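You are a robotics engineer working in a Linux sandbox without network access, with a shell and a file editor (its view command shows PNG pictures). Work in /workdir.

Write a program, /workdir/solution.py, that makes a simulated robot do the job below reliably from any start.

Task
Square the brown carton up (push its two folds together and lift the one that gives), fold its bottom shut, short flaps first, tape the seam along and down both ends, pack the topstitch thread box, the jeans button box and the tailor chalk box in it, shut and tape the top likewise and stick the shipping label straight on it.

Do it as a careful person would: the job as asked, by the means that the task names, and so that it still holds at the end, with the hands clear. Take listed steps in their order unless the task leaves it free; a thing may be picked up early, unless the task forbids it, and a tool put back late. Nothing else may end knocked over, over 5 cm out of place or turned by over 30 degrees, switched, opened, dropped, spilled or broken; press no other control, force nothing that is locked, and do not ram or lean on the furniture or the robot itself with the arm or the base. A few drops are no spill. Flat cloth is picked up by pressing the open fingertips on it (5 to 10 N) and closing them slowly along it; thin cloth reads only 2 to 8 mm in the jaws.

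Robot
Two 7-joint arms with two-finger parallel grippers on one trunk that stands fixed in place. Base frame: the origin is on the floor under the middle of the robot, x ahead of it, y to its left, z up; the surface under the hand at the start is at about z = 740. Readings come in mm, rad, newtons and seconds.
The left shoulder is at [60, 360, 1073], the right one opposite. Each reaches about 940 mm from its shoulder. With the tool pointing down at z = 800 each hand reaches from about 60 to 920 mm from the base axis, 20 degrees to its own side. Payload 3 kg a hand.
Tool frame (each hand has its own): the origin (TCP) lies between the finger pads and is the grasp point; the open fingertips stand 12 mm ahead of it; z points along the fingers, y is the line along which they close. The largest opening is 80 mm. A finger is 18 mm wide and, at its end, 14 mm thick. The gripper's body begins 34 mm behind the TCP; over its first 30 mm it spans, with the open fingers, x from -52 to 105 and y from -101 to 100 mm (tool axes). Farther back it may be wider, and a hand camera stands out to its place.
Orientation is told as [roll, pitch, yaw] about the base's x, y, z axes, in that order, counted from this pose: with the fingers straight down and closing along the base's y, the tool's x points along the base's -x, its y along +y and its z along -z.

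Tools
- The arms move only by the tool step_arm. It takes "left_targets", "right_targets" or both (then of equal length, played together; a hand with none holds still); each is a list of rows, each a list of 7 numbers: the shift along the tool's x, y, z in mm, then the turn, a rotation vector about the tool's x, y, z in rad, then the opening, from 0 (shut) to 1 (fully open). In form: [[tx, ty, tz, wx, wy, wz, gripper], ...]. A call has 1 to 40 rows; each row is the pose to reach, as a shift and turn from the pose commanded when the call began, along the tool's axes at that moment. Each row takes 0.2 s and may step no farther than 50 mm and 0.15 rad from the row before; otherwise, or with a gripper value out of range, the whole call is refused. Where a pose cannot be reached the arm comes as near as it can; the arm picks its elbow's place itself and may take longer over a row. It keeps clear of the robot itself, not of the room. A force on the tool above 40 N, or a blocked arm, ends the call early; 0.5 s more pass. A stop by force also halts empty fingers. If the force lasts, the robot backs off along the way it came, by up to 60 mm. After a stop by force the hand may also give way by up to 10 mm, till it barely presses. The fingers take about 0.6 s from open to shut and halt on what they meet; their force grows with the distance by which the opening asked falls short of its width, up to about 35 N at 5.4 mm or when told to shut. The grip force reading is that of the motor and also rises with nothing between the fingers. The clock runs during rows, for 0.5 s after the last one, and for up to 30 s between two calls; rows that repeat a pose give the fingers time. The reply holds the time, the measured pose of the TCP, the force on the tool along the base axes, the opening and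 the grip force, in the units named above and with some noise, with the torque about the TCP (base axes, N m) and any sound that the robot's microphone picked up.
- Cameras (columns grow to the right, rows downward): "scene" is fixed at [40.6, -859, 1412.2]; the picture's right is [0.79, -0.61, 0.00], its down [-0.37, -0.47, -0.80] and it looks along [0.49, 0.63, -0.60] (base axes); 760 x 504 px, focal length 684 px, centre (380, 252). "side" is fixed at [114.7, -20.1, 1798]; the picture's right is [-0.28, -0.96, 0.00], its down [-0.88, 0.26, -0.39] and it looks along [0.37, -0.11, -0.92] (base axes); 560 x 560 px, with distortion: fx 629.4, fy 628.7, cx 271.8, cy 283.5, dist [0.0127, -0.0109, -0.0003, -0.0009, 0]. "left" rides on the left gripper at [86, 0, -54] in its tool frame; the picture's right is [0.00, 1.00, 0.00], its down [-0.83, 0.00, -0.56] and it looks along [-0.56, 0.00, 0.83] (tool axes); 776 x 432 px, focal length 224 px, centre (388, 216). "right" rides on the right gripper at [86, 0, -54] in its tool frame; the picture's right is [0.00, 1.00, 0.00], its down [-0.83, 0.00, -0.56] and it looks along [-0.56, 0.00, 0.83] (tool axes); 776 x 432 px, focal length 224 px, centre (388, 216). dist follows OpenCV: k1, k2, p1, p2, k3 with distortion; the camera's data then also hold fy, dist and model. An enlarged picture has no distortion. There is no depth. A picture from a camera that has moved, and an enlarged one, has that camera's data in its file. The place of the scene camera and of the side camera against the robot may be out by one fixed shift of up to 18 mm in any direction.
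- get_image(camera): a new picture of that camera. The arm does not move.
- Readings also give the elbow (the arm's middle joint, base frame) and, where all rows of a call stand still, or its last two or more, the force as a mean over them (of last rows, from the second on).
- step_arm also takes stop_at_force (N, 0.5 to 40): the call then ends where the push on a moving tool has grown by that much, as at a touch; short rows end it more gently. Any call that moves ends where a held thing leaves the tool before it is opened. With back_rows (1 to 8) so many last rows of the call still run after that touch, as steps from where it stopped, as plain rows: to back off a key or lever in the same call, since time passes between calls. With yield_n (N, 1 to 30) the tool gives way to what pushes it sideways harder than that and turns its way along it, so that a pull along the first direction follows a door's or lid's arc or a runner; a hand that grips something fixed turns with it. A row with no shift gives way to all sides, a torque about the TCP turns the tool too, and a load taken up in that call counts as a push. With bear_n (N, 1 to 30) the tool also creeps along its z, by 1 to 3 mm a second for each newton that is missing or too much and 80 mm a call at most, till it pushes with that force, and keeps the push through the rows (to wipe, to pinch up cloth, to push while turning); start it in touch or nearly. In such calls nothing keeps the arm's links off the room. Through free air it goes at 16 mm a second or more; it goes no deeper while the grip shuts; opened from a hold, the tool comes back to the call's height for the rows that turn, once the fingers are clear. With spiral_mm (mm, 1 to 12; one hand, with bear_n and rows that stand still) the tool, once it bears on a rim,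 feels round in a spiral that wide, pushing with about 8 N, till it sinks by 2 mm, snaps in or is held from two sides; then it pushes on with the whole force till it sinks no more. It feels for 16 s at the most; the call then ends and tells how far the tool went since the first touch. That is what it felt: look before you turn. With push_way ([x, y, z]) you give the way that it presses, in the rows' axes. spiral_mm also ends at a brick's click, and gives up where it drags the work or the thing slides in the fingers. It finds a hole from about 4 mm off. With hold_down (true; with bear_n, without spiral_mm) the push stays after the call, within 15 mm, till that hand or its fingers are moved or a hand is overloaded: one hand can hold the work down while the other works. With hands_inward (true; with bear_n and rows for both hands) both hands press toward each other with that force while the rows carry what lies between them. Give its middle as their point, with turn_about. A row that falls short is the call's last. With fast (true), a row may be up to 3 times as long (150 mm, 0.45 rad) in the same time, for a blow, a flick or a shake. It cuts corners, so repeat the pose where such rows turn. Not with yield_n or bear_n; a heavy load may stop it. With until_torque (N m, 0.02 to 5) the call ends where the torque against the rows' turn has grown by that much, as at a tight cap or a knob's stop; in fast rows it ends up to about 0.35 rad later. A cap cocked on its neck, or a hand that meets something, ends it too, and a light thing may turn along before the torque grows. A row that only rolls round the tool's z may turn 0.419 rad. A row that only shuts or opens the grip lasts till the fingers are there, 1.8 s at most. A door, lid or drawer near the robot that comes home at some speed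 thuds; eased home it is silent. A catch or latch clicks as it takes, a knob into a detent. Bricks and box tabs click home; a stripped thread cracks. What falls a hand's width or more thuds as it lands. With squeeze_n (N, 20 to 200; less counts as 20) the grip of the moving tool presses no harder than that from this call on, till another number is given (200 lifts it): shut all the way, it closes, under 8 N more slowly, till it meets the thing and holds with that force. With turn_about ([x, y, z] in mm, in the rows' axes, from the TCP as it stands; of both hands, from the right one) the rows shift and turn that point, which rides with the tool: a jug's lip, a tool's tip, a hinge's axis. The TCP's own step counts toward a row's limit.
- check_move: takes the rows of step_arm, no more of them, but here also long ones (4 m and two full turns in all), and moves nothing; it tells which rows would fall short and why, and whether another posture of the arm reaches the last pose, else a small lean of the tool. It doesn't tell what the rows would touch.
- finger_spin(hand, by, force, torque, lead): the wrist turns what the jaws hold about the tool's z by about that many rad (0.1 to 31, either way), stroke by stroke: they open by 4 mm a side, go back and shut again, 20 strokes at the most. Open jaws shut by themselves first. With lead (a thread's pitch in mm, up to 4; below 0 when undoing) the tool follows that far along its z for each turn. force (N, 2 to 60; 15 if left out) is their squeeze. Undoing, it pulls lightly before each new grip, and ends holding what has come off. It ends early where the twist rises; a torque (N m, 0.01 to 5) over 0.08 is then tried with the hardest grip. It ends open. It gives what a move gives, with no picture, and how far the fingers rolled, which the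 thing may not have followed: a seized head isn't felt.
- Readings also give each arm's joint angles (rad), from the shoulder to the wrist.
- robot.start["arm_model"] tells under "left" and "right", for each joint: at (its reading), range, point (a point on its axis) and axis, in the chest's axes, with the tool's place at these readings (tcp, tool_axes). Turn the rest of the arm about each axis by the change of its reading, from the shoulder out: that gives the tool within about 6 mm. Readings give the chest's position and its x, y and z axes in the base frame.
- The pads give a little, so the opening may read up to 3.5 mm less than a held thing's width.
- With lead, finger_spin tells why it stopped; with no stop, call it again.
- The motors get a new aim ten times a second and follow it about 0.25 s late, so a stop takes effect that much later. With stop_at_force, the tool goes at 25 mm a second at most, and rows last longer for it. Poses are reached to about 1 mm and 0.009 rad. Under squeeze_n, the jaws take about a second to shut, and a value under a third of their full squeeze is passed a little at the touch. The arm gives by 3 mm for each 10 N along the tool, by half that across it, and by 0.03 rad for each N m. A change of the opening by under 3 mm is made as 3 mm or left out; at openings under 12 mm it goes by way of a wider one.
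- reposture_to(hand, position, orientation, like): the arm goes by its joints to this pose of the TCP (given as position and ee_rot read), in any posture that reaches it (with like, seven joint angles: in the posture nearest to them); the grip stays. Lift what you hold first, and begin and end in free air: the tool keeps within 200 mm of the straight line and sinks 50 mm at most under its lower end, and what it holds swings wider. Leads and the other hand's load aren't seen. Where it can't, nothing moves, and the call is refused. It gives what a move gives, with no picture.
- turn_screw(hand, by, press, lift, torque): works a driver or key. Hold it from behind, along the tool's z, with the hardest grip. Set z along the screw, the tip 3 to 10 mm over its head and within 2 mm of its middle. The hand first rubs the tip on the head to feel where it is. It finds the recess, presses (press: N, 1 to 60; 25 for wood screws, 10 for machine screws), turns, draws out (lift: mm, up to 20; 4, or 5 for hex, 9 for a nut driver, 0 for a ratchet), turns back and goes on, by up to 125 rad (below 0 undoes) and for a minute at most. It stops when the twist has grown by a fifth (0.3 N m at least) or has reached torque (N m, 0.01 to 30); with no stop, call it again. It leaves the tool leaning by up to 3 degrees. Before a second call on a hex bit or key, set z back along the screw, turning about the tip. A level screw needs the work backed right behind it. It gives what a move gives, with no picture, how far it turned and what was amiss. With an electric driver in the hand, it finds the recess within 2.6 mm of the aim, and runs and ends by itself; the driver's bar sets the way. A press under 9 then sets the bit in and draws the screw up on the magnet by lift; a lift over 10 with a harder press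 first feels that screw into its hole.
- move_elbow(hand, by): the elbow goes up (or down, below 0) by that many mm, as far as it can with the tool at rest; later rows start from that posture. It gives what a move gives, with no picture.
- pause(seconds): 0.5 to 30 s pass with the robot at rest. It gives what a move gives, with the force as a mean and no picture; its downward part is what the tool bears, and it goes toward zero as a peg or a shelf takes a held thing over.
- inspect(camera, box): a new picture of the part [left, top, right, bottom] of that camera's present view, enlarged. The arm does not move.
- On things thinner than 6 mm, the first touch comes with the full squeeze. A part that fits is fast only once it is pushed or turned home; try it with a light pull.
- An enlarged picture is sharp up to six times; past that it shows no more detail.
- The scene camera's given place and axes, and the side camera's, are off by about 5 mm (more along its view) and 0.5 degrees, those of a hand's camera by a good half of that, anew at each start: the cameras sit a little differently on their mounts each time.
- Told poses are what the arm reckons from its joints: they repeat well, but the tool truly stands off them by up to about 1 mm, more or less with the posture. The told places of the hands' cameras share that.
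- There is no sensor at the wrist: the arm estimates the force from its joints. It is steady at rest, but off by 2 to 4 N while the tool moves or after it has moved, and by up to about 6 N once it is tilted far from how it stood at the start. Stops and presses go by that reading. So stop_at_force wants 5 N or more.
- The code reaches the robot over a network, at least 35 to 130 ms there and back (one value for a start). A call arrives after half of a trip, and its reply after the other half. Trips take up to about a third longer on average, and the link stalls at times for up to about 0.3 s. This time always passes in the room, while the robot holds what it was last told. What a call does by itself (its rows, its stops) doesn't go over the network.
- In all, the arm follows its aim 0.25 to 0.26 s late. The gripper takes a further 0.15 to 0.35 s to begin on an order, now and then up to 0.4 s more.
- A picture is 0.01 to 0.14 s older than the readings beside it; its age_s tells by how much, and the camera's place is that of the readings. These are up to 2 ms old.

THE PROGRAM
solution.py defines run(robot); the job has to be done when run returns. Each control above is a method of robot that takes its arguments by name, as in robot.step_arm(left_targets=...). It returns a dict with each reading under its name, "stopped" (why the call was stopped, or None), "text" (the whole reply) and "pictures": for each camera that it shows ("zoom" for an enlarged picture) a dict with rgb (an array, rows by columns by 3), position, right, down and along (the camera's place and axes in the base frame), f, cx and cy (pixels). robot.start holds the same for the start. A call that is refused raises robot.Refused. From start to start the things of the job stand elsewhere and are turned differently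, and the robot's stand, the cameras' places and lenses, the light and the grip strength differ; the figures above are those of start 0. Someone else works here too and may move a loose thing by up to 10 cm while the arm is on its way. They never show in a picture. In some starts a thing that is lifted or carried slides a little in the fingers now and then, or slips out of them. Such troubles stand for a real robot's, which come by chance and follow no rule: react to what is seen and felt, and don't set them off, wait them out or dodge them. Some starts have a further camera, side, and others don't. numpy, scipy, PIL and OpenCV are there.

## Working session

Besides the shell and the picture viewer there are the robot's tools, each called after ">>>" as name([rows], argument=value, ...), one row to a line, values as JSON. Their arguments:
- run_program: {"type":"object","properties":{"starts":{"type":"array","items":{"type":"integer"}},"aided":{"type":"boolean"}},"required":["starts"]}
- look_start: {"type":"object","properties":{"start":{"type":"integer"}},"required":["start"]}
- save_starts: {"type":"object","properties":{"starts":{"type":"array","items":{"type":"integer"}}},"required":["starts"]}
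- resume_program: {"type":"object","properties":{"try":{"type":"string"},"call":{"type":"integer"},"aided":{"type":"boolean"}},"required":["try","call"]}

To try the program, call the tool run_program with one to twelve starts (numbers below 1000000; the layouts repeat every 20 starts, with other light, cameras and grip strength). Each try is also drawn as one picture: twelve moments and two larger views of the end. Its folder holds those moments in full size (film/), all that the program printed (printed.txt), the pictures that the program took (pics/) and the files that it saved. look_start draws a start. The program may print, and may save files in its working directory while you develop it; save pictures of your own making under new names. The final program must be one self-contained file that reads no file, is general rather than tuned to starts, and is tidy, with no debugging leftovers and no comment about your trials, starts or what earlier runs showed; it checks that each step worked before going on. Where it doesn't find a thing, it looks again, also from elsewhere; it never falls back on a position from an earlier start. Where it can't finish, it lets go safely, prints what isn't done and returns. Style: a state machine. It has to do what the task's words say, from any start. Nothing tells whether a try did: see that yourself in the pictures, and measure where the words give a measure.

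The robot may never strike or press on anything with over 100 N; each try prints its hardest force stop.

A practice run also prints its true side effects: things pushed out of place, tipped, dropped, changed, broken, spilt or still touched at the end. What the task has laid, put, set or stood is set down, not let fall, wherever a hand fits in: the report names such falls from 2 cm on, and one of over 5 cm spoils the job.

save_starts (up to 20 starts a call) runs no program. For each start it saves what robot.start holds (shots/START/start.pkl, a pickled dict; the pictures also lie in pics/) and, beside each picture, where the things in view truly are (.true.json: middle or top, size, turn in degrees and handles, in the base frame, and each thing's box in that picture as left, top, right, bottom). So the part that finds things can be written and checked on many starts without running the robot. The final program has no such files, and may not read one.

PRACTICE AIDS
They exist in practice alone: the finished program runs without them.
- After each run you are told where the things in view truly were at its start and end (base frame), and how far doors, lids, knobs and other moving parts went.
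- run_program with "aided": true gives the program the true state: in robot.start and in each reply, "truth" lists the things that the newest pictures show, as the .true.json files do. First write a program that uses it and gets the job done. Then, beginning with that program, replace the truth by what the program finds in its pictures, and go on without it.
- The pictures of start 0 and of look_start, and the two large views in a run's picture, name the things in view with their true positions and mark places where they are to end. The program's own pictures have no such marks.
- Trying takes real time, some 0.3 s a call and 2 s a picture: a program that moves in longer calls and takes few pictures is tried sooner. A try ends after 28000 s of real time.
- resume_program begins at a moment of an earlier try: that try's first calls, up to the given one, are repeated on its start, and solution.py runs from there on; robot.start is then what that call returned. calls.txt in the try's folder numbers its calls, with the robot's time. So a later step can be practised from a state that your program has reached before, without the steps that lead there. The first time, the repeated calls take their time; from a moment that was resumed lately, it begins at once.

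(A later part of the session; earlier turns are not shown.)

>>> run_program(starts=[88,89,90,91,92,93,94,95,96,97])

```text
start 88: the program ran to its end; ended at 995 s after 464 calls; force stops 0; side effects: none; picture: runs/092_start88/film.png
truly, at the start (base frame, mm): brown carton middle [483.0, -200.0, 742.0], turned -95.0 degrees; topstitch thread box middle [549.0, 104.0, 757.0], turned -21.0 degrees; brown carton inside top [438.0, -196.0, 818.0], turned -95.0 degrees; jeans button box middle [470.0, -25.0, 755.0], turned 157.0 degrees; tailor chalk box middle [404.0, 185.0, 752.0], turned 96.0 degrees; shipping label middle [665.0, 32.0, 815.0], turned -92.0 degrees; brown carton back top flap middle [559.0, -356.0, 751.0], turned to 0.0 degrees (shut 90.0, open 0.0); carton leaflet middle [834.0, -323.0, 873.0], turned -98.0 degrees; brown carton front top flap middle [571.0, -207.0, 742.0], turned to 0.0 degrees (shut 90.0, open 0.0); brown carton back wall middle [470.0, -349.0, 751.0], turned to 178.0 degrees (shut 90.0, open 0.0); brown carton left top flap middle [570.0, -172.0, 748.0], turned to 0.0 degrees (shut 90.0, open 0.0); label feeder middle [691.0, 32.0, 777.0], turned -92.0 degrees; red tape gun middle [521.0, -542.0, 769.0], turned 17.0 degrees; brown carton left wall middle [486.0, -165.0, 748.0], turned to 2.0 degrees (shut 90.0, open 0.0); brown carton back bottom flap middle [382.0, -342.0, 751.0], turned to 0.0 degrees (shut 90.0, open 0.0); brown carton front bottom flap middle [394.0, -192.0, 742.0], turned to 0.0 degrees (shut 90.0, open 0.0)
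truly, at the end (base frame, mm): brown carton middle [509.0, -361.0, 792.0], turned -158.0 degrees; topstitch thread box middle [478.0, -291.0, 761.0], turned -68.0 degrees; brown carton inside top [481.0, -290.0, 748.0], turned -158.0 degrees; jeans button box middle [477.0, -288.0, 817.0], turned -67.0 degrees; tailor chalk box middle [478.0, -290.0, 790.0], turned -68.0 degrees; shipping label middle [497.0, -246.0, 845.0], turned -69.0 degrees; red tape gun middle [520.0, -540.0, 769.0], turned 17.0 degrees; brown carton front top flap middle [495.0, -325.0, 843.0], turned to 90.4 degrees (shut 90.0, open 0.0); brown carton right top flap middle [409.0, -316.0, 835.0], turned to 96.5 degrees (shut 90.0, open 0.0); brown carton right wall middle [374.0, -332.0, 792.0], turned to 87.7 degrees (shut 90.0, open 0.0); brown carton back top flap middle [462.0, -256.0, 843.0], turned to 90.5 degrees (shut 90.0, open 0.0); brown carton left top flap middle [548.0, -265.0, 836.0], turned to 94.6 degrees (shut 90.0, open 0.0); brown carton front bottom flap middle [495.0, -325.0, 742.0], turned to 90.0 degrees (shut 90.0, open 0.0); brown carton left wall middle [583.0, -249.0, 792.0], turned to 87.7 degrees (shut 90.0, open 0.0); brown carton back wall middle [448.0, -220.0, 792.0], turned to 92.3 degrees (shut 90.0, open 0.0); brown carton left bottom flap middle [548.0, -265.0, 747.0], turned to 91.7 degrees (shut 90.0, open 0.0)
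truly, parts that move: brown carton back top flap turns from 90 (shut) to 0 (open) degrees: 0 at the start, -74.9 to 90.5 on the way, 90.5 at the end; brown carton front top flap turns from 90 (shut) to 0 (open) degrees: 0 at the start, -73.9 to 90.5 on the way, 90.4 at the end; brown carton back wall turns from 90 (shut) to 0 (open) degrees: 178 at the start, 45 to 178 on the way, 92.3 at the end; brown carton left top flap turns from 90 (shut) to 0 (open) degrees: 0 at the start, 0 to 161.1 on the way, 94.6 at the end; brown carton left wall turns from 90 (shut) to 0 (open) degrees: 2 at the start, 2 to 135 on the way, 87.7 at the end; brown carton back bottom flap turns from 90 (shut) to 0 (open) degrees: 0 at the start, -2.1 to 90.4 on the way, 90 at the end; brown carton front bottom flap turns from 90 (shut) to 0 (open) degrees: 0 at the start, 0 to 90.5 on the way, 90 at the end; brown carton left bottom flap turns from 90 (shut) to 0 (open) degrees: 0 at the start, 0 to 162 on the way, 91.7 at the end
park_gun: what the hand held slipped out

start 89: the program ran to its end; ended at 966 s after 444 calls; force stops 0; side effects: none; picture: runs/092_start89/film.png
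truly, at the start (base frame, mm): brown carton middle [517.0, -285.0, 742.0], turned -104.0 degrees; topstitch thread box middle [574.0, -51.0, 757.0], turned -120.0 degrees; brown carton inside top [474.0, -274.0, 818.0], turned -104.0 degrees; jeans button box middle [569.0, 154.0, 755.0], turned 174.0 degrees; tailor chalk box middle [427.0, -60.0, 752.0], turned 35.0 degrees; shipping label middle [684.0, 29.0, 815.0], turned -81.0 degrees; brown carton left bottom flap middle [443.0, -230.0, 748.0], turned to 0.0 degrees (shut 90.0, open 0.0); brown carton front bottom flap middle [431.0, -263.0, 742.0], turned to 0.0 degrees (shut 90.0, open 0.0); brown carton left wall middle [526.0, -251.0, 748.0], turned to 2.0 degrees (shut 90.0, open 0.0); brown carton back bottom flap middle [395.0, -409.0, 751.0], turned to 0.0 degrees (shut 90.0, open 0.0); brown carton back wall middle [481.0, -430.0, 751.0], turned to 178.0 degrees (shut 90.0, open 0.0); brown carton right bottom flap middle [391.0, -444.0, 744.0], turned to -0.0 degrees (shut 90.0, open 0.0); brown carton left top flap middle [608.0, -271.0, 748.0], turned to 0.0 degrees (shut 90.0, open 0.0); brown carton front top flap middle [604.0, -306.0, 742.0], turned to 0.0 degrees (shut 90.0, open 0.0); brown carton right wall middle [473.0, -465.0, 744.0], turned to 2.0 degrees (shut 90.0, open 0.0); label feeder middle [709.0, 33.0, 777.0], turned -81.0 degrees
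truly, at the end (base frame, mm): brown carton middle [508.0, -362.0, 792.0], turned -160.0 degrees; topstitch thread box middle [480.0, -293.0, 760.0], turned -70.0 degrees; brown carton inside top [482.0, -290.0, 748.0], turned -160.0 degrees; jeans button box middle [480.0, -292.0, 816.0], turned 110.0 degrees; tailor chalk box middle [480.0, -290.0, 789.0], turned 110.0 degrees; shipping label middle [501.0, -247.0, 845.0], turned -71.0 degrees; red tape gun middle [551.0, -660.0, 769.0], turned 24.0 degrees; brown carton front top flap middle [496.0, -326.0, 843.0], turned to 90.4 degrees (shut 90.0, open 0.0)
truly, parts that move: brown carton left bottom flap turns from 90 (shut) to 0 (open) degrees: 0 at the start, 0 to 163.2 on the way, 92.2 at the end; brown carton front bottom flap turns from 90 (shut) to 0 (open) degrees: 0 at the start, 0 to 90.5 on the way, 90 at the end; brown carton left wall turns from 90 (shut) to 0 (open) degrees: 2 at the start, 2 to 135 on the way, 87.5 at the end; brown carton back bottom flap turns from 90 (shut) to 0 (open) degrees: 0 at the start, -2 to 90.5 on the way, 90 at the end; brown carton back wall turns from 90 (shut) to 0 (open) degrees: 178 at the start, 45 to 178 on the way, 92.5 at the end; brown carton right bottom flap turns from 90 (shut) to 0 (open) degrees: -0 at the start, -0 to 164 on the way, 93 at the end; brown carton left top flap turns from 90 (shut) to 0 (open) degrees: 0 at the start, 0 to 161.8 on the way, 94.9 at the end; brown carton front top flap turns from 90 (shut) to 0 (open) degrees: 0 at the start, -73.9 to 90.5 on the way, 90.4 at the end

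start 90: the program ran to its end; ended at 1200 s after 557 calls; force stops 0; side effects: none; picture: runs/092_start90/film.png
truly, at the start (base frame, mm): brown carton middle [500.0, -113.0, 742.0], turned -85.0 degrees; topstitch thread box middle [535.0, 148.0, 757.0], turned 100.0 degrees; brown carton inside top [456.0, -117.0, 818.0], turned -85.0 degrees; jeans button box middle [437.0, 77.0, 755.0], turned 135.0 degrees; tailor chalk box middle [547.0, 289.0, 752.0], turned 53.0 degrees; shipping label middle [644.0, 224.0, 815.0], turned -88.0 degrees; brown carton back wall middle [513.0, -262.0, 751.0], turned to 178.0 degrees (shut 90.0, open 0.0); brown carton back bottom flap middle [424.0, -270.0, 751.0], turned to 0.0 degrees (shut 90.0, open 0.0); brown carton right wall middle [516.0, -298.0, 744.0], turned to 2.0 degrees (shut 90.0, open 0.0); brown carton front bottom flap middle [412.0, -120.0, 742.0], turned to 0.0 degrees (shut 90.0, open 0.0); brown carton left wall middle [498.0, -78.0, 748.0], turned to 2.0 degrees (shut 90.0, open 0.0); brown carton right bottom flap middle [431.0, -304.0, 744.0], turned to -0.0 degrees (shut 90.0, open 0.0); brown carton back top flap middle [601.0, -255.0, 751.0], turned to 0.0 degrees (shut 90.0, open 0.0); brown carton left bottom flap middle [413.0, -85.0, 748.0], turned to 0.0 degrees (shut 90.0, open 0.0); brown carton front top flap middle [589.0, -106.0, 742.0], turned to 0.0 degrees (shut 90.0, open 0.0); brown carton right top flap middle [600.0, -290.0, 744.0], turned to -0.0 degrees (shut 90.0, open 0.0)
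truly, at the end (base frame, mm): brown carton middle [505.0, -362.0, 792.0], turned -160.0 degrees; topstitch thread box middle [481.0, -307.0, 761.0], turned -69.0 degrees; jeans button box middle [477.0, -292.0, 817.0], turned -70.0 degrees; tailor chalk box middle [476.0, -293.0, 790.0], turned 110.0 degrees; shipping label middle [503.0, -245.0, 845.0], turned -71.0 degrees; brown carton front top flap middle [492.0, -326.0, 843.0], turned to 90.4 degrees (shut 90.0, open 0.0); red tape gun middle [637.0, -508.0, 769.0], turned -16.0 degrees; brown carton left top flap middle [546.0, -267.0, 836.0], turned to 94.6 degrees (shut 90.0, open 0.0); brown carton right top flap middle [406.0, -314.0, 835.0], turned to 96.5 degrees (shut 90.0, open 0.0); brown carton back top flap middle [461.0, -255.0, 843.0], turned to 90.5 degrees (shut 90.0, open 0.0); brown carton left wall middle [582.0, -252.0, 792.0], turned to 87.7 degrees (shut 90.0, open 0.0); brown carton front bottom flap middle [492.0, -326.0, 742.0], turned to 90.0 degrees (shut 90.0, open 0.0); brown carton right wall middle [371.0, -328.0, 792.0], turned to 87.7 degrees (shut 90.0, open 0.0); brown carton left bottom flap middle [546.0, -267.0, 747.0], turned to 91.6 degrees (shut 90.0, open 0.0); brown carton back wall middle [448.0, -219.0, 792.0], turned to 92.3 degrees (shut 90.0, open 0.0); label feeder middle [670.0, 225.0, 777.0], turned -88.0 degrees
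truly, parts that move: brown carton back wall turns from 90 (shut) to 0 (open) degrees: 178 at the start, 45 to 178 on the way, 92.3 at the end; brown carton back bottom flap turns from 90 (shut) to 0 (open) degrees: 0 at the start, -2 to 90.5 on the way, 90 at the end; brown carton right wall turns from 90 (shut) to 0 (open) degrees: 2 at the start, 2 to 135 on the way, 87.7 at the end; brown carton front bottom flap turns from 90 (shut) to 0 (open) degrees: 0 at the start, 0 to 90.5 on the way, 90 at the end; brown carton left wall turns from 90 (shut) to 0 (open) degrees: 2 at the start, 2 to 135 on the way, 87.7 at the end; brown carton right bottom flap turns from 90 (shut) to 0 (open) degrees: -0 at the start, -0 to 163.7 on the way, 93 at the end; brown carton back top flap turns from 90 (shut) to 0 (open) degrees: 0 at the start, -75.3 to 90.5 on the way, 90.5 at the end; brown carton left bottom flap turns from 90 (shut) to 0 (open) degrees: 0 at the start, 0 to 162.5 on the way, 91.6 at the end
pack: what the hand held slipped out
pack: what the hand held slipped out

start 91: the program ran to its end; ended at 960 s after 445 calls; force stops 0; side effects: none; picture: runs/092_start91/film.png
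truly, at the start (base frame, mm): brown carton middle [439.0, -85.0, 742.0], turned 7.0 degrees; topstitch thread box middle [520.0, 358.0, 757.0], turned 53.0 degrees; brown carton inside top [444.0, -129.0, 818.0], turned 7.0 degrees; jeans button box middle [312.0, 310.0, 755.0], turned -33.0 degrees; tailor chalk box middle [402.0, 216.0, 752.0], turned -90.0 degrees; shipping label middle [605.0, 178.0, 815.0], turned -103.0 degrees; brown carton back bottom flap middle [598.0, -155.0, 751.0], turned to 0.0 degrees (shut 90.0, open 0.0); brown carton right bottom flap middle [633.0, -147.0, 744.0], turned to -0.0 degrees (shut 90.0, open 0.0); carton leaflet middle [816.0, -162.0, 873.0], turned -92.0 degrees; brown carton back wall middle [588.0, -67.0, 751.0], turned to 178.0 degrees (shut 90.0, open 0.0); label feeder middle [630.0, 172.0, 777.0], turned -103.0 degrees; brown carton front bottom flap middle [450.0, -173.0, 742.0], turned to 0.0 degrees (shut 90.0, open 0.0); brown carton left bottom flap middle [414.0, -174.0, 748.0], turned to 0.0 degrees (shut 90.0, open 0.0); brown carton back top flap middle [577.0, 21.0, 751.0], turned to 0.0 degrees (shut 90.0, open 0.0); brown carton right top flap middle [612.0, 22.0, 744.0], turned to -0.0 degrees (shut 90.0, open 0.0); brown carton left wall middle [404.0, -89.0, 748.0], turned to 2.0 degrees (shut 90.0, open 0.0)
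truly, at the end (base frame, mm): brown carton middle [509.0, -348.0, 792.0], turned -159.0 degrees; topstitch thread box middle [481.0, -281.0, 761.0], turned -69.0 degrees; brown carton inside top [482.0, -276.0, 748.0], turned -159.0 degrees; jeans button box middle [485.0, -293.0, 816.0], turned 111.0 degrees; tailor chalk box middle [487.0, -294.0, 789.0], turned 111.0 degrees; shipping label middle [498.0, -229.0, 845.0], turned -69.0 degrees; brown carton front top flap middle [496.0, -312.0, 843.0], turned to 90.4 degrees (shut 90.0, open 0.0); brown carton right top flap middle [409.0, -302.0, 834.0], turned to 97.2 degrees (shut 90.0, open 0.0); red tape gun middle [532.0, -470.0, 769.0], turned 8.0 degrees; brown carton back top flap middle [462.0, -242.0, 843.0], turned to 90.5 degrees (shut 90.0, open 0.0); brown carton left top flap middle [549.0, -252.0, 834.0], turned to 97.2 degrees (shut 90.0, open 0.0); brown carton right wall middle [375.0, -317.0, 792.0], turned to 87.5 degrees (shut 90.0, open 0.0); brown carton front bottom flap middle [496.0, -312.0, 742.0], turned to 90.0 degrees (shut 90.0, open 0.0); brown carton left wall middle [583.0, -237.0, 792.0], turned to 87.5 degrees (shut 90.0, open 0.0); brown carton back wall middle [449.0, -207.0, 792.0], turned to 92.5 degrees (shut 90.0, open 0.0); brown carton left bottom flap middle [548.0, -252.0, 747.0], turned to 92.4 degrees (shut 90.0, open 0.0)
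truly, parts that move: brown carton back bottom flap turns from 90 (shut) to 0 (open) degrees: 0 at the start, -2 to 90.5 on the way, 90 at the end; brown carton right bottom flap turns from 90 (shut) to 0 (open) degrees: -0 at the start, -0.1 to 165.4 on the way, 94 at the end; brown carton back wall turns from 90 (shut) to 0 (open) degrees: 178 at the start, 45 to 178 on the way, 92.5 at the end; brown carton front bottom flap turns from 90 (shut) to 0 (open) degrees: 0 at the start, 0 to 90.5 on the way, 90 at the end; brown carton left bottom flap turns from 90 (shut) to 0 (open) degrees: 0 at the start, 0 to 163.5 on the way, 92.4 at the end; brown carton back top flap turns from 90 (shut) to 0 (open) degrees: 0 at the start, -75 to 90.5 on the way, 90.5 at the end; brown carton right top flap turns from 90 (shut) to 0 (open) degrees: -0 at the start, -0.3 to 165.2 on the way, 97.2 at the end; brown carton left wall turns from 90 (shut) to 0 (open) degrees: 2 at the start, 2 to 135 on the way, 87.5 at the end

start 92: the program ran to its end; ended at 1324 s after 663 calls; force stops 1, the hardest at 40 N; side effects: none; picture: runs/092_start92/film.png
truly, at the start (base frame, mm): brown carton middle [450.0, -178.0, 742.0], turned -75.0 degrees; topstitch thread box middle [414.0, 174.0, 757.0], turned 166.0 degrees; brown carton inside top [407.0, -189.0, 818.0], turned -75.0 degrees; jeans button box middle [483.0, 68.0, 755.0], turned 170.0 degrees; tailor chalk box middle [375.0, 71.0, 752.0], turned -152.0 degrees; shipping label middle [603.0, 91.0, 815.0], turned -94.0 degrees; brown carton back wall middle [489.0, -322.0, 751.0], turned to 178.0 degrees (shut 90.0, open 0.0); brown carton right wall middle [498.0, -357.0, 744.0], turned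 to 2.0 degrees (shut 90.0, open 0.0); brown carton back bottom flap middle [403.0, -345.0, 751.0], turned to 0.0 degrees (shut 90.0, open 0.0); brown carton back top flap middle [574.0, -300.0, 751.0], turned to 0.0 degrees (shut 90.0, open 0.0); brown carton right bottom flap middle [415.0, -378.0, 744.0], turned to -0.0 degrees (shut 90.0, open 0.0); brown carton right top flap middle [580.0, -335.0, 744.0], turned to -0.0 degrees (shut 90.0, open 0.0); label feeder middle [629.0, 89.0, 777.0], turned -94.0 degrees; brown carton left wall middle [441.0, -144.0, 748.0], turned to 2.0 degrees (shut 90.0, open 0.0); brown carton front bottom flap middle [364.0, -200.0, 742.0], turned to 0.0 degrees (shut 90.0, open 0.0); brown carton front top flap middle [536.0, -155.0, 742.0], turned to 0.0 degrees (shut 90.0, open 0.0)
truly, at the end (base frame, mm): brown carton middle [476.0, -203.0, 866.0], turned -155.0 degrees; topstitch thread box middle [414.0, 174.0, 757.0], turned 166.0 degrees; brown carton inside top [507.0, -273.0, 911.0], turned -155.0 degrees; jeans button box middle [483.0, 68.0, 755.0], turned 170.0 degrees; tailor chalk box middle [375.0, 71.0, 752.0], turned -152.0 degrees; shipping label middle [603.0, 91.0, 815.0], turned -94.0 degrees; brown carton back bottom flap middle [518.0, -311.0, 917.0], turned to 90.4 degrees (shut 90.0, open 0.0); brown carton right bottom flap middle [438.0, -307.0, 910.0], turned to 95.3 degrees (shut 90.0, open 0.0); brown carton back wall middle [534.0, -346.0, 866.0], turned to 92.6 degrees (shut 90.0, open 0.0); brown carton right wall middle [403.0, -321.0, 866.0], turned to 87.4 degrees (shut 90.0, open 0.0); red tape gun middle [521.0, -517.0, 769.0], turned 15.0 degrees; brown carton front bottom flap middle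 [491.0, -238.0, 917.0], turned to 90.4 degrees (shut 90.0, open 0.0); brown carton left bottom flap middle [571.0, -242.0, 910.0], turned to 95.2 degrees (shut 90.0, open 0.0); brown carton back top flap middle [533.0, -345.0, 778.0], turned to 1.3 degrees (shut 90.0, open 0.0); brown carton right top flap middle [403.0, -321.0, 782.0], turned to 0.0 degrees (shut 90.0, open 0.0); brown carton left wall middle [606.0, -228.0, 866.0], turned to 87.4 degrees (shut 90.0, open 0.0)
truly, parts that move: brown carton back wall turns from 90 (shut) to 0 (open) degrees: 178 at the start, 45 to 178 on the way, 92.6 at the end; brown carton right wall turns from 90 (shut) to 0 (open) degrees: 2 at the start, 2 to 135 on the way, 87.4 at the end; brown carton back bottom flap turns from 90 (shut) to 0 (open) degrees: 0 at the start, -2 to 90.5 on the way, 90.4 at the end; brown carton back top flap turns from 90 (shut) to 0 (open) degrees: 0 at the start, 0 to 1.3 on the way, 1.3 at the end; brown carton right bottom flap turns from 90 (shut) to 0 (open) degrees: -0 at the start, -0 to 161.8 on the way, 95.3 at the end; brown carton right top flap turns from 90 (shut) to 0 (open) degrees: -0 at the start, -0 to -0 on the way, 0 at the end; brown carton left wall turns from 90 (shut) to 0 (open) degrees: 2 at the start, 2 to 135 on the way, 87.4 at the end; brown carton front bottom flap turns from 90 (shut) to 0 (open) degrees: 0 at the start, 0 to 90.4 on the way, 90.4 at the end
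tape: what the hand held slipped out
tape: what the hand held slipped out
tape: the arm was stopped
turn_over: a pose was out of reach
turn_over: a pose was out of reach
turn_over: a pose was out of reach
turn_over: a pose was out of reach
turn_over: a pose was out of reach
turn_over: a pose was out of reach
turn_over: a pose was out of reach
turn_over: a pose was out of reach
turn_over: a pose was out of reach
turn_over: a pose was out of reach
turn_over: a pose was out of reach
turn_over: a pose was out of reach
turn_over: a pose was out of reach
turn_over: a pose was out of reach
turn_over: a pose was out of reach
turn_over: a pose was out of reach
turn_over: a pose was out of reach
turn_over: a pose was out of reach
turn_over: a pose was out of reach
turn_over: a pose was out of reach
Not done: the step 'turn_over' kept failing, and the steps after it are left out.

start 93: the program ran to its end; ended at 1053 s after 493 calls; force stops 0; side effects: none; picture: runs/092_start93/film.png
truly, at the start (base frame, mm): brown carton middle [456.0, -199.0, 742.0], turned -86.0 degrees; topstitch thread box middle [449.0, 210.0, 757.0], turned 68.0 degrees; brown carton inside top [411.0, -202.0, 818.0], turned -86.0 degrees; jeans button box middle [384.0, -18.0, 755.0], turned -118.0 degrees; tailor chalk box middle [501.0, 2.0, 752.0], turned -92.0 degrees; shipping label middle [619.0, 83.0, 815.0], turned -72.0 degrees; brown carton back wall middle [466.0, -348.0, 751.0], turned to 178.0 degrees (shut 90.0, open 0.0); label feeder middle [644.0, 91.0, 777.0], turned -72.0 degrees; brown carton back bottom flap middle [377.0, -354.0, 751.0], turned to 0.0 degrees (shut 90.0, open 0.0); brown carton right wall middle [468.0, -384.0, 744.0], turned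 to 2.0 degrees (shut 90.0, open 0.0); brown carton right bottom flap middle [383.0, -389.0, 744.0], turned to -0.0 degrees (shut 90.0, open 0.0); brown carton back top flap middle [554.0, -343.0, 751.0], turned to 0.0 degrees (shut 90.0, open 0.0); brown carton front bottom flap middle [367.0, -205.0, 742.0], turned to 0.0 degrees (shut 90.0, open 0.0); brown carton left wall middle [454.0, -164.0, 748.0], turned to 2.0 degrees (shut 90.0, open 0.0); brown carton left bottom flap middle [369.0, -169.0, 748.0], turned to 0.0 degrees (shut 90.0, open 0.0); brown carton front top flap middle [545.0, -193.0, 742.0], turned to 0.0 degrees (shut 90.0, open 0.0)
truly, at the end (base frame, mm): brown carton middle [506.0, -363.0, 792.0], turned -160.0 degrees; topstitch thread box middle [475.0, -293.0, 760.0], turned -70.0 degrees; jeans button box middle [475.0, -288.0, 816.0], turned 111.0 degrees; tailor chalk box middle [474.0, -288.0, 789.0], turned 110.0 degrees; shipping label middle [495.0, -247.0, 845.0], turned -70.0 degrees; red tape gun middle [572.0, -547.0, 769.0], turned 17.0 degrees; brown carton front top flap middle [493.0, -327.0, 843.0], turned to 90.4 degrees (shut 90.0, open 0.0); brown carton right top flap middle [406.0, -316.0, 835.0], turned to 97.0 degrees (shut 90.0, open 0.0); brown carton left top flap middle [546.0, -268.0, 835.0], turned to 96.6 degrees (shut 90.0, open 0.0); brown carton back top flap middle [460.0, -257.0, 843.0], turned to 90.5 degrees (shut 90.0, open 0.0); brown carton right wall middle [371.0, -330.0, 792.0], turned to 87.5 degrees (shut 90.0, open 0.0); brown carton front bottom flap middle [493.0, -327.0, 742.0], turned to 90.0 degrees (shut 90.0, open 0.0); brown carton left wall middle [581.0, -253.0, 792.0], turned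 to 87.5 degrees (shut 90.0, open 0.0); brown carton left bottom flap middle [546.0, -268.0, 747.0], turned to 92.7 degrees (shut 90.0, open 0.0)
truly, parts that move: brown carton back wall turns from 90 (shut) to 0 (open) degrees: 178 at the start, 45 to 178 on the way, 92.5 at the end; brown carton back bottom flap turns from 90 (shut) to 0 (open) degrees: 0 at the start, -2.1 to 90.4 on the way, 90 at the end; brown carton right wall turns from 90 (shut) to 0 (open) degrees: 2 at the start, 2 to 135 on the way, 87.5 at the end; brown carton right bottom flap turns from 90 (shut) to 0 (open) degrees: -0 at the start, -0 to 160.9 on the way, 91.5 at the end; brown carton back top flap turns from 90 (shut) to 0 (open) degrees: 0 at the start, -75 to 90.5 on the way, 90.5 at the end; brown carton front bottom flap turns from 90 (shut) to 0 (open) degrees: 0 at the start, 0 to 90.5 on the way, 90 at the end; brown carton left wall turns from 90 (shut) to 0 (open) degrees: 2 at the start, 2 to 135 on the way, 87.5 at the end; brown carton left bottom flap turns from 90 (shut) to 0 (open) degrees: 0 at the start, 0 to 164.1 on the way, 92.7 at the end
park_gun: what the hand held slipped out
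park_gun: what the hand held slipped out
pack: the fingers came down on something

start 94: the program ran to its end; ended at 977 s after 462 calls; force stops 0; side effects: none; picture: runs/092_start94/film.png
truly, at the start (base frame, mm): brown carton middle [561.0, -190.0, 742.0], turned -69.0 degrees; topstitch thread box middle [540.0, 276.0, 757.0], turned 171.0 degrees; brown carton inside top [519.0, -206.0, 818.0], turned -69.0 degrees; jeans button box middle [565.0, 9.0, 755.0], turned 25.0 degrees; tailor chalk box middle [594.0, 120.0, 752.0], turned -63.0 degrees; shipping label middle [806.0, 13.0, 815.0], turned -99.0 degrees; brown carton back wall middle [614.0, -330.0, 751.0], turned to 178.0 degrees (shut 90.0, open 0.0); brown carton back top flap middle [697.0, -299.0, 751.0], turned to 0.0 degrees (shut 90.0, open 0.0); brown carton left wall middle [549.0, -157.0, 748.0], turned to 2.0 degrees (shut 90.0, open 0.0); brown carton back bottom flap middle [531.0, -362.0, 751.0], turned to 0.0 degrees (shut 90.0, open 0.0); brown carton right wall middle [627.0, -363.0, 744.0], turned to 2.0 degrees (shut 90.0, open 0.0); brown carton front top flap middle [644.0, -159.0, 742.0], turned to 0.0 degrees (shut 90.0, open 0.0); brown carton front bottom flap middle [478.0, -222.0, 742.0], turned to 0.0 degrees (shut 90.0, open 0.0); brown carton left top flap middle [628.0, -127.0, 748.0], turned to 0.0 degrees (shut 90.0, open 0.0); brown carton right top flap middle [706.0, -333.0, 744.0], turned to -0.0 degrees (shut 90.0, open 0.0); brown carton left bottom flap middle [469.0, -187.0, 748.0], turned to 0.0 degrees (shut 90.0, open 0.0)
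truly, at the end (base frame, mm): brown carton middle [565.0, -334.0, 792.0], turned -150.0 degrees; topstitch thread box middle [525.0, -269.0, 760.0], turned 120.0 degrees; brown carton inside top [527.0, -268.0, 748.0], turned -150.0 degrees; jeans button box middle [524.0, -269.0, 816.0], turned -59.0 degrees; tailor chalk box middle [523.0, -268.0, 789.0], turned 121.0 degrees; shipping label middle [535.0, -224.0, 845.0], turned -60.0 degrees; red tape gun middle [685.0, -533.0, 769.0], turned 5.0 degrees; brown carton front top flap middle [546.0, -301.0, 843.0], turned to 90.4 degrees (shut 90.0, open 0.0); brown carton right top flap middle [459.0, -305.0, 835.0], turned to 96.0 degrees (shut 90.0, open 0.0); brown carton left top flap middle [589.0, -234.0, 836.0], turned to 94.3 degrees (shut 90.0, open 0.0); brown carton back top flap middle [502.0, -238.0, 843.0], turned to 90.4 degrees (shut 90.0, open 0.0); brown carton right wall middle [427.0, -325.0, 792.0], turned to 87.5 degrees (shut 90.0, open 0.0); brown carton front bottom flap middle [546.0, -301.0, 742.0], turned to 90.0 degrees (shut 90.0, open 0.0); brown carton left wall middle [621.0, -214.0, 792.0], turned to 87.5 degrees (shut 90.0, open 0.0)
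truly, parts that move: brown carton back wall turns from 90 (shut) to 0 (open) degrees: 178 at the start, 45 to 178 on the way, 92.5 at the end; brown carton back top flap turns from 90 (shut) to 0 (open) degrees: 0 at the start, -74.7 to 90.5 on the way, 90.4 at the end; brown carton left wall turns from 90 (shut) to 0 (open) degrees: 2 at the start, 2 to 135 on the way, 87.5 at the end; brown carton back bottom flap turns from 90 (shut) to 0 (open) degrees: 0 at the start, -2 to 90.5 on the way, 90 at the end; brown carton right wall turns from 90 (shut) to 0 (open) degrees: 2 at the start, 2 to 135 on the way, 87.5 at the end; brown carton front top flap turns from 90 (shut) to 0 (open) degrees: 0 at the start, -73.2 to 90.4 on the way, 90.4 at the end; brown carton front bottom flap turns from 90 (shut) to 0 (open) degrees: 0 at the start, 0 to 90.4 on the way, 90 at the end; brown carton left top flap turns from 90 (shut) to 0 (open) degrees: 0 at the start, 0 to 160.9 on the way, 94.3 at the end
pack: the fingers missed the tailor chalk box

start 95: the program ran to its end; ended at 1273 s after 587 calls; force stops 0; side effects: none; picture: runs/092_start95/film.png
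truly, at the start (base frame, mm): topstitch thread box middle [429.0, 66.0, 757.0], turned -109.0 degrees; brown carton inside top [356.0, -151.0, 818.0], turned -80.0 degrees; jeans button box middle [625.0, 155.0, 755.0], turned 99.0 degrees; tailor chalk box middle [430.0, 233.0, 752.0], turned -172.0 degrees; shipping label middle [633.0, 4.0, 815.0], turned -61.0 degrees; label feeder middle [656.0, 16.0, 777.0], turned -61.0 degrees; brown carton back top flap middle [514.0, -275.0, 751.0], turned to 0.0 degrees (shut 90.0, open 0.0); brown carton right top flap middle [516.0, -310.0, 744.0], turned to -0.0 degrees (shut 90.0, open 0.0); brown carton back wall middle [426.0, -291.0, 751.0], turned to 178.0 degrees (shut 90.0, open 0.0); brown carton right wall middle [432.0, -326.0, 744.0], turned to 2.0 degrees (shut 90.0, open 0.0); brown carton front top flap middle [487.0, -128.0, 742.0], turned to 0.0 degrees (shut 90.0, open 0.0); brown carton left top flap middle [477.0, -94.0, 748.0], turned to 0.0 degrees (shut 90.0, open 0.0); brown carton back bottom flap middle [339.0, -306.0, 751.0], turned to 0.0 degrees (shut 90.0, open 0.0); brown carton right bottom flap middle [349.0, -340.0, 744.0], turned to -0.0 degrees (shut 90.0, open 0.0); brown carton left wall middle [394.0, -109.0, 748.0], turned to 2.0 degrees (shut 90.0, open 0.0); brown carton front bottom flap middle [312.0, -159.0, 742.0], turned to 0.0 degrees (shut 90.0, open 0.0)
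truly, at the end (base frame, mm): brown carton middle [508.0, -358.0, 792.0], turned -158.0 degrees; topstitch thread box middle [476.0, -286.0, 761.0], turned -67.0 degrees; jeans button box middle [474.0, -288.0, 816.0], turned -67.0 degrees; tailor chalk box middle [476.0, -285.0, 789.0], turned 113.0 degrees; shipping label middle [497.0, -240.0, 845.0], turned -67.0 degrees; red tape gun middle [609.0, -600.0, 769.0], turned 14.0 degrees; brown carton front top flap middle [493.0, -322.0, 843.0], turned to 90.4 degrees (shut 90.0, open 0.0); brown carton right top flap middle [406.0, -315.0, 835.0], turned to 96.4 degrees (shut 90.0, open 0.0); brown carton left top flap middle [544.0, -261.0, 837.0], turned to 93.5 degrees (shut 90.0, open 0.0); brown carton back top flap middle [458.0, -253.0, 843.0], turned to 90.5 degrees (shut 90.0, open 0.0); brown carton right wall middle [372.0, -330.0, 792.0], turned to 87.5 degrees (shut 90.0, open 0.0)
truly, parts that move: brown carton back top flap turns from 90 (shut) to 0 (open) degrees: 0 at the start, -74.5 to 90.5 on the way, 90.5 at the end; brown carton right top flap turns from 90 (shut) to 0 (open) degrees: -0 at the start, -0.2 to 163.5 on the way, 96.4 at the end; brown carton back wall turns from 90 (shut) to 0 (open) degrees: 178 at the start, 45.1 to 178 on the way, 92.5 at the end; brown carton right wall turns from 90 (shut) to 0 (open) degrees: 2 at the start, 2 to 134.9 on the way, 87.5 at the end; brown carton front top flap turns from 90 (shut) to 0 (open) degrees: 0 at the start, -73.4 to 90.4 on the way, 90.4 at the end; brown carton left top flap turns from 90 (shut) to 0 (open) degrees: 0 at the start, 0 to 159.8 on the way, 93.5 at the end; brown carton back bottom flap turns from 90 (shut)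 to 0 (open) degrees: 0 at the start, -2 to 90.5 on the way, 90 at the end; brown carton right bottom flap turns from 90 (shut) to 0 (open) degrees: -0 at the start, -0 to 165.2 on the way, 93.9 at the end
pack: what the hand held slipped out
pack: what the hand held slipped out
pack: what the hand held slipped out

start 96: the program ran to its end; ended at 940 s after 439 calls; force stops 0; side effects: none; picture: runs/092_start96/film.png
truly, at the start (base frame, mm): brown carton middle [471.0, -160.0, 742.0], turned -63.0 degrees; topstitch thread box middle [575.0, 241.0, 757.0], turned 43.0 degrees; brown carton inside top [431.0, -181.0, 818.0], turned -63.0 degrees; jeans button box middle [406.0, 77.0, 755.0], turned -1.0 degrees; tailor chalk box middle [422.0, 252.0, 752.0], turned 95.0 degrees; shipping label middle [711.0, 111.0, 815.0], turned -84.0 degrees; brown carton back top flap middle [617.0, -254.0, 751.0], turned to 0.0 degrees (shut 90.0, open 0.0); brown carton right top flap middle [630.0, -287.0, 744.0], turned to -0.0 degrees (shut 90.0, open 0.0); brown carton back wall middle [538.0, -294.0, 751.0], turned to 178.0 degrees (shut 90.0, open 0.0); brown carton right wall middle [554.0, -326.0, 744.0], turned to 2.0 degrees (shut 90.0, open 0.0); label feeder middle [736.0, 114.0, 777.0], turned -84.0 degrees; carton leaflet middle [893.0, -249.0, 873.0], turned -90.0 degrees; red tape gun middle [603.0, -482.0, 769.0], turned 21.0 degrees; brown carton front top flap middle [550.0, -120.0, 742.0], turned to 0.0 degrees (shut 90.0, open 0.0); brown carton back bottom flap middle [459.0, -334.0, 751.0], turned to 0.0 degrees (shut 90.0, open 0.0); brown carton left top flap middle [531.0, -91.0, 748.0], turned to 0.0 degrees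 (shut 90.0, open 0.0)
truly, at the end (base frame, mm): brown carton middle [510.0, -364.0, 792.0], turned -157.0 degrees; topstitch thread box middle [478.0, -294.0, 760.0], turned -68.0 degrees; brown carton inside top [480.0, -293.0, 748.0], turned -157.0 degrees; jeans button box middle [476.0, -294.0, 816.0], turned -68.0 degrees; tailor chalk box middle [476.0, -293.0, 789.0], turned -68.0 degrees; shipping label middle [493.0, -250.0, 845.0], turned -66.0 degrees; brown carton front top flap middle [495.0, -329.0, 843.0], turned to 90.4 degrees (shut 90.0, open 0.0); red tape gun middle [602.0, -481.0, 769.0], turned 21.0 degrees; brown carton left top flap middle [546.0, -267.0, 836.0], turned to 95.5 degrees (shut 90.0, open 0.0); brown carton right top flap middle [408.0, -321.0, 834.0], turned to 97.5 degrees (shut 90.0, open 0.0); brown carton back top flap middle [459.0, -260.0, 843.0], turned to 90.5 degrees (shut 90.0, open 0.0); brown carton right wall middle [374.0, -337.0, 792.0], turned to 87.5 degrees (shut 90.0, open 0.0); brown carton left wall middle [580.0, -251.0, 792.0], turned to 87.5 degrees (shut 90.0, open 0.0); brown carton front bottom flap middle [495.0, -329.0, 742.0], turned to 90.0 degrees (shut 90.0, open 0.0); brown carton left bottom flap middle [546.0, -267.0, 746.0], turned to 90.3 degrees (shut 90.0, open 0.0); brown carton back wall middle [445.0, -225.0, 792.0], turned to 92.5 degrees (shut 90.0, open 0.0)
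truly, parts that move: brown carton back top flap turns from 90 (shut) to 0 (open) degrees: 0 at the start, -73.5 to 90.5 on the way, 90.5 at the end; brown carton right top flap turns from 90 (shut) to 0 (open) degrees: -0 at the start, -0 to 164.7 on the way, 97.5 at the end; brown carton back wall turns from 90 (shut) to 0 (open) degrees: 178 at the start, 45.1 to 178 on the way, 92.5 at the end; brown carton right wall turns from 90 (shut) to 0 (open) degrees: 2 at the start, 2 to 134.9 on the way, 87.5 at the end; brown carton front top flap turns from 90 (shut) to 0 (open) degrees: 0 at the start, -72.7 to 90.5 on the way, 90.4 at the end; brown carton back bottom flap turns from 90 (shut) to 0 (open) degrees: 0 at the start, -2 to 90.5 on the way, 90 at the end; brown carton left top flap turns from 90 (shut) to 0 (open) degrees: 0 at the start, 0 to 162.7 on the way, 95.5 at the end; brown carton right bottom flap turns from 90 (shut) to 0 (open) degrees: -0 at the start, -0 to 162.6 on the way, 92.6 at the end

start 97: the program ran to its end; ended at 1041 s after 489 calls; force stops 0; side effects: none; picture: runs/092_start97/film.png
truly, at the start (base frame, mm): brown carton middle [506.0, -97.0, 742.0], turned -102.0 degrees; topstitch thread box middle [537.0, 105.0, 757.0], turned 3.0 degrees; brown carton inside top [463.0, -88.0, 818.0], turned -102.0 degrees; jeans button box middle [409.0, 221.0, 755.0], turned -33.0 degrees; tailor chalk box middle [349.0, 30.0, 752.0], turned -172.0 degrees; shipping label middle [662.0, 95.0, 815.0], turned -109.0 degrees; brown carton back wall middle [474.0, -244.0, 751.0], turned to 178.0 degrees (shut 90.0, open 0.0); brown carton back top flap middle [561.0, -263.0, 751.0], turned to 0.0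 degrees (shut 90.0, open 0.0); brown carton front top flap middle [593.0, -117.0, 742.0], turned to 0.0 degrees (shut 90.0, open 0.0); brown carton left wall middle [514.0, -63.0, 748.0], turned to 2.0 degrees (shut 90.0, open 0.0); brown carton left top flap middle [597.0, -81.0, 748.0], turned to 0.0 degrees (shut 90.0, open 0.0); brown carton right wall middle [466.0, -278.0, 744.0], turned to 2.0 degrees (shut 90.0, open 0.0); brown carton right top flap middle [549.0, -296.0, 744.0], turned to -0.0 degrees (shut 90.0, open 0.0); brown carton back bottom flap middle [387.0, -225.0, 751.0], turned to 0.0 degrees (shut 90.0, open 0.0); brown carton front bottom flap middle [420.0, -78.0, 742.0], turned to 0.0 degrees (shut 90.0, open 0.0); brown carton left bottom flap middle [431.0, -45.0, 748.0], turned to 0.0 degrees (shut 90.0, open 0.0)
truly, at the end (base frame, mm): brown carton middle [511.0, -363.0, 792.0], turned -159.0 degrees; topstitch thread box middle [480.0, -293.0, 760.0], turned -69.0 degrees; jeans button box middle [481.0, -290.0, 816.0], turned 112.0 degrees; tailor chalk box middle [483.0, -291.0, 789.0], turned 112.0 degrees; shipping label middle [503.0, -247.0, 845.0], turned -69.0 degrees; red tape gun middle [566.0, -577.0, 769.0], turned 33.0 degrees; brown carton front top flap middle [497.0, -327.0, 843.0], turned to 90.4 degrees (shut 90.0, open 0.0); brown carton right top flap middle [411.0, -317.0, 835.0], turned to 96.7 degrees (shut 90.0, open 0.0); brown carton left top flap middle [550.0, -267.0, 835.0], turned to 96.7 degrees (shut 90.0, open 0.0); brown carton right wall middle [376.0, -332.0, 792.0], turned to 87.5 degrees (shut 90.0, open 0.0); brown carton back top flap middle [464.0, -257.0, 843.0], turned to 90.5 degrees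 (shut 90.0, open 0.0); brown carton front bottom flap middle [497.0, -327.0, 742.0], turned to 90.0 degrees (shut 90.0, open 0.0)
truly, parts that move: brown carton back wall turns from 90 (shut) to 0 (open) degrees: 178 at the start, 45 to 178 on the way, 92.5 at the end; brown carton back top flap turns from 90 (shut) to 0 (open) degrees: 0 at the start, -74.7 to 90.5 on the way, 90.5 at the end; brown carton front top flap turns from 90 (shut) to 0 (open) degrees: 0 at the start, -74.1 to 90.5 on the way, 90.4 at the end; brown carton left wall turns from 90 (shut) to 0 (open) degrees: 2 at the start, 2 to 135 on the way, 87.5 at the end; brown carton left top flap turns from 90 (shut) to 0 (open) degrees: 0 at the start, 0 to 164.9 on the way, 96.7 at the end; brown carton right wall turns from 90 (shut) to 0 (open) degrees: 2 at the start, 2 to 135 on the way, 87.5 at the end; brown carton right top flap turns from 90 (shut) to 0 (open) degrees: -0 at the start, -0 to 164.4 on the way, 96.7 at the end; brown carton back bottom flap turns from 90 (shut) to 0 (open) degrees: 0 at the start, -2 to 90.5 on the way, 90 at the end
pack: what the hand held slipped out
```

```bash
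cd /workdir; cp solution.py final_092.py; ls runs/092_start92 runs/092_start92/film; ls runs/092_start92/pics | wc -l; awk 'NR>=130 && NR<=400' runs/092_start92/calls.txt | cut -c1-170 | grep -n -i -E "stop|left the|reach|thud|snap" | head -40; sed -n 200,206p runs/092_start92/calls.txt | cut -c1-300
```

```text
runs/092_start92:
calls.txt
film
film.png
pics
printed.txt
solution.py

runs/092_start92/film:
00_0s.png
01_40s.png
02_82s.png
03_153s.png
04_230s.png
05_326s.png
06_458s.png
07_631s.png
08_823s.png
09_1015s.png
10_1186s.png
11_1324s.png
208
200 422.8 s reposture_to
201 422.9 s inspect
202 425.9 s step_arm
203 428.8 s reposture_to
204 428.9 s inspect
205 433.2 s step_arm
206 434.7 s step_arm
```

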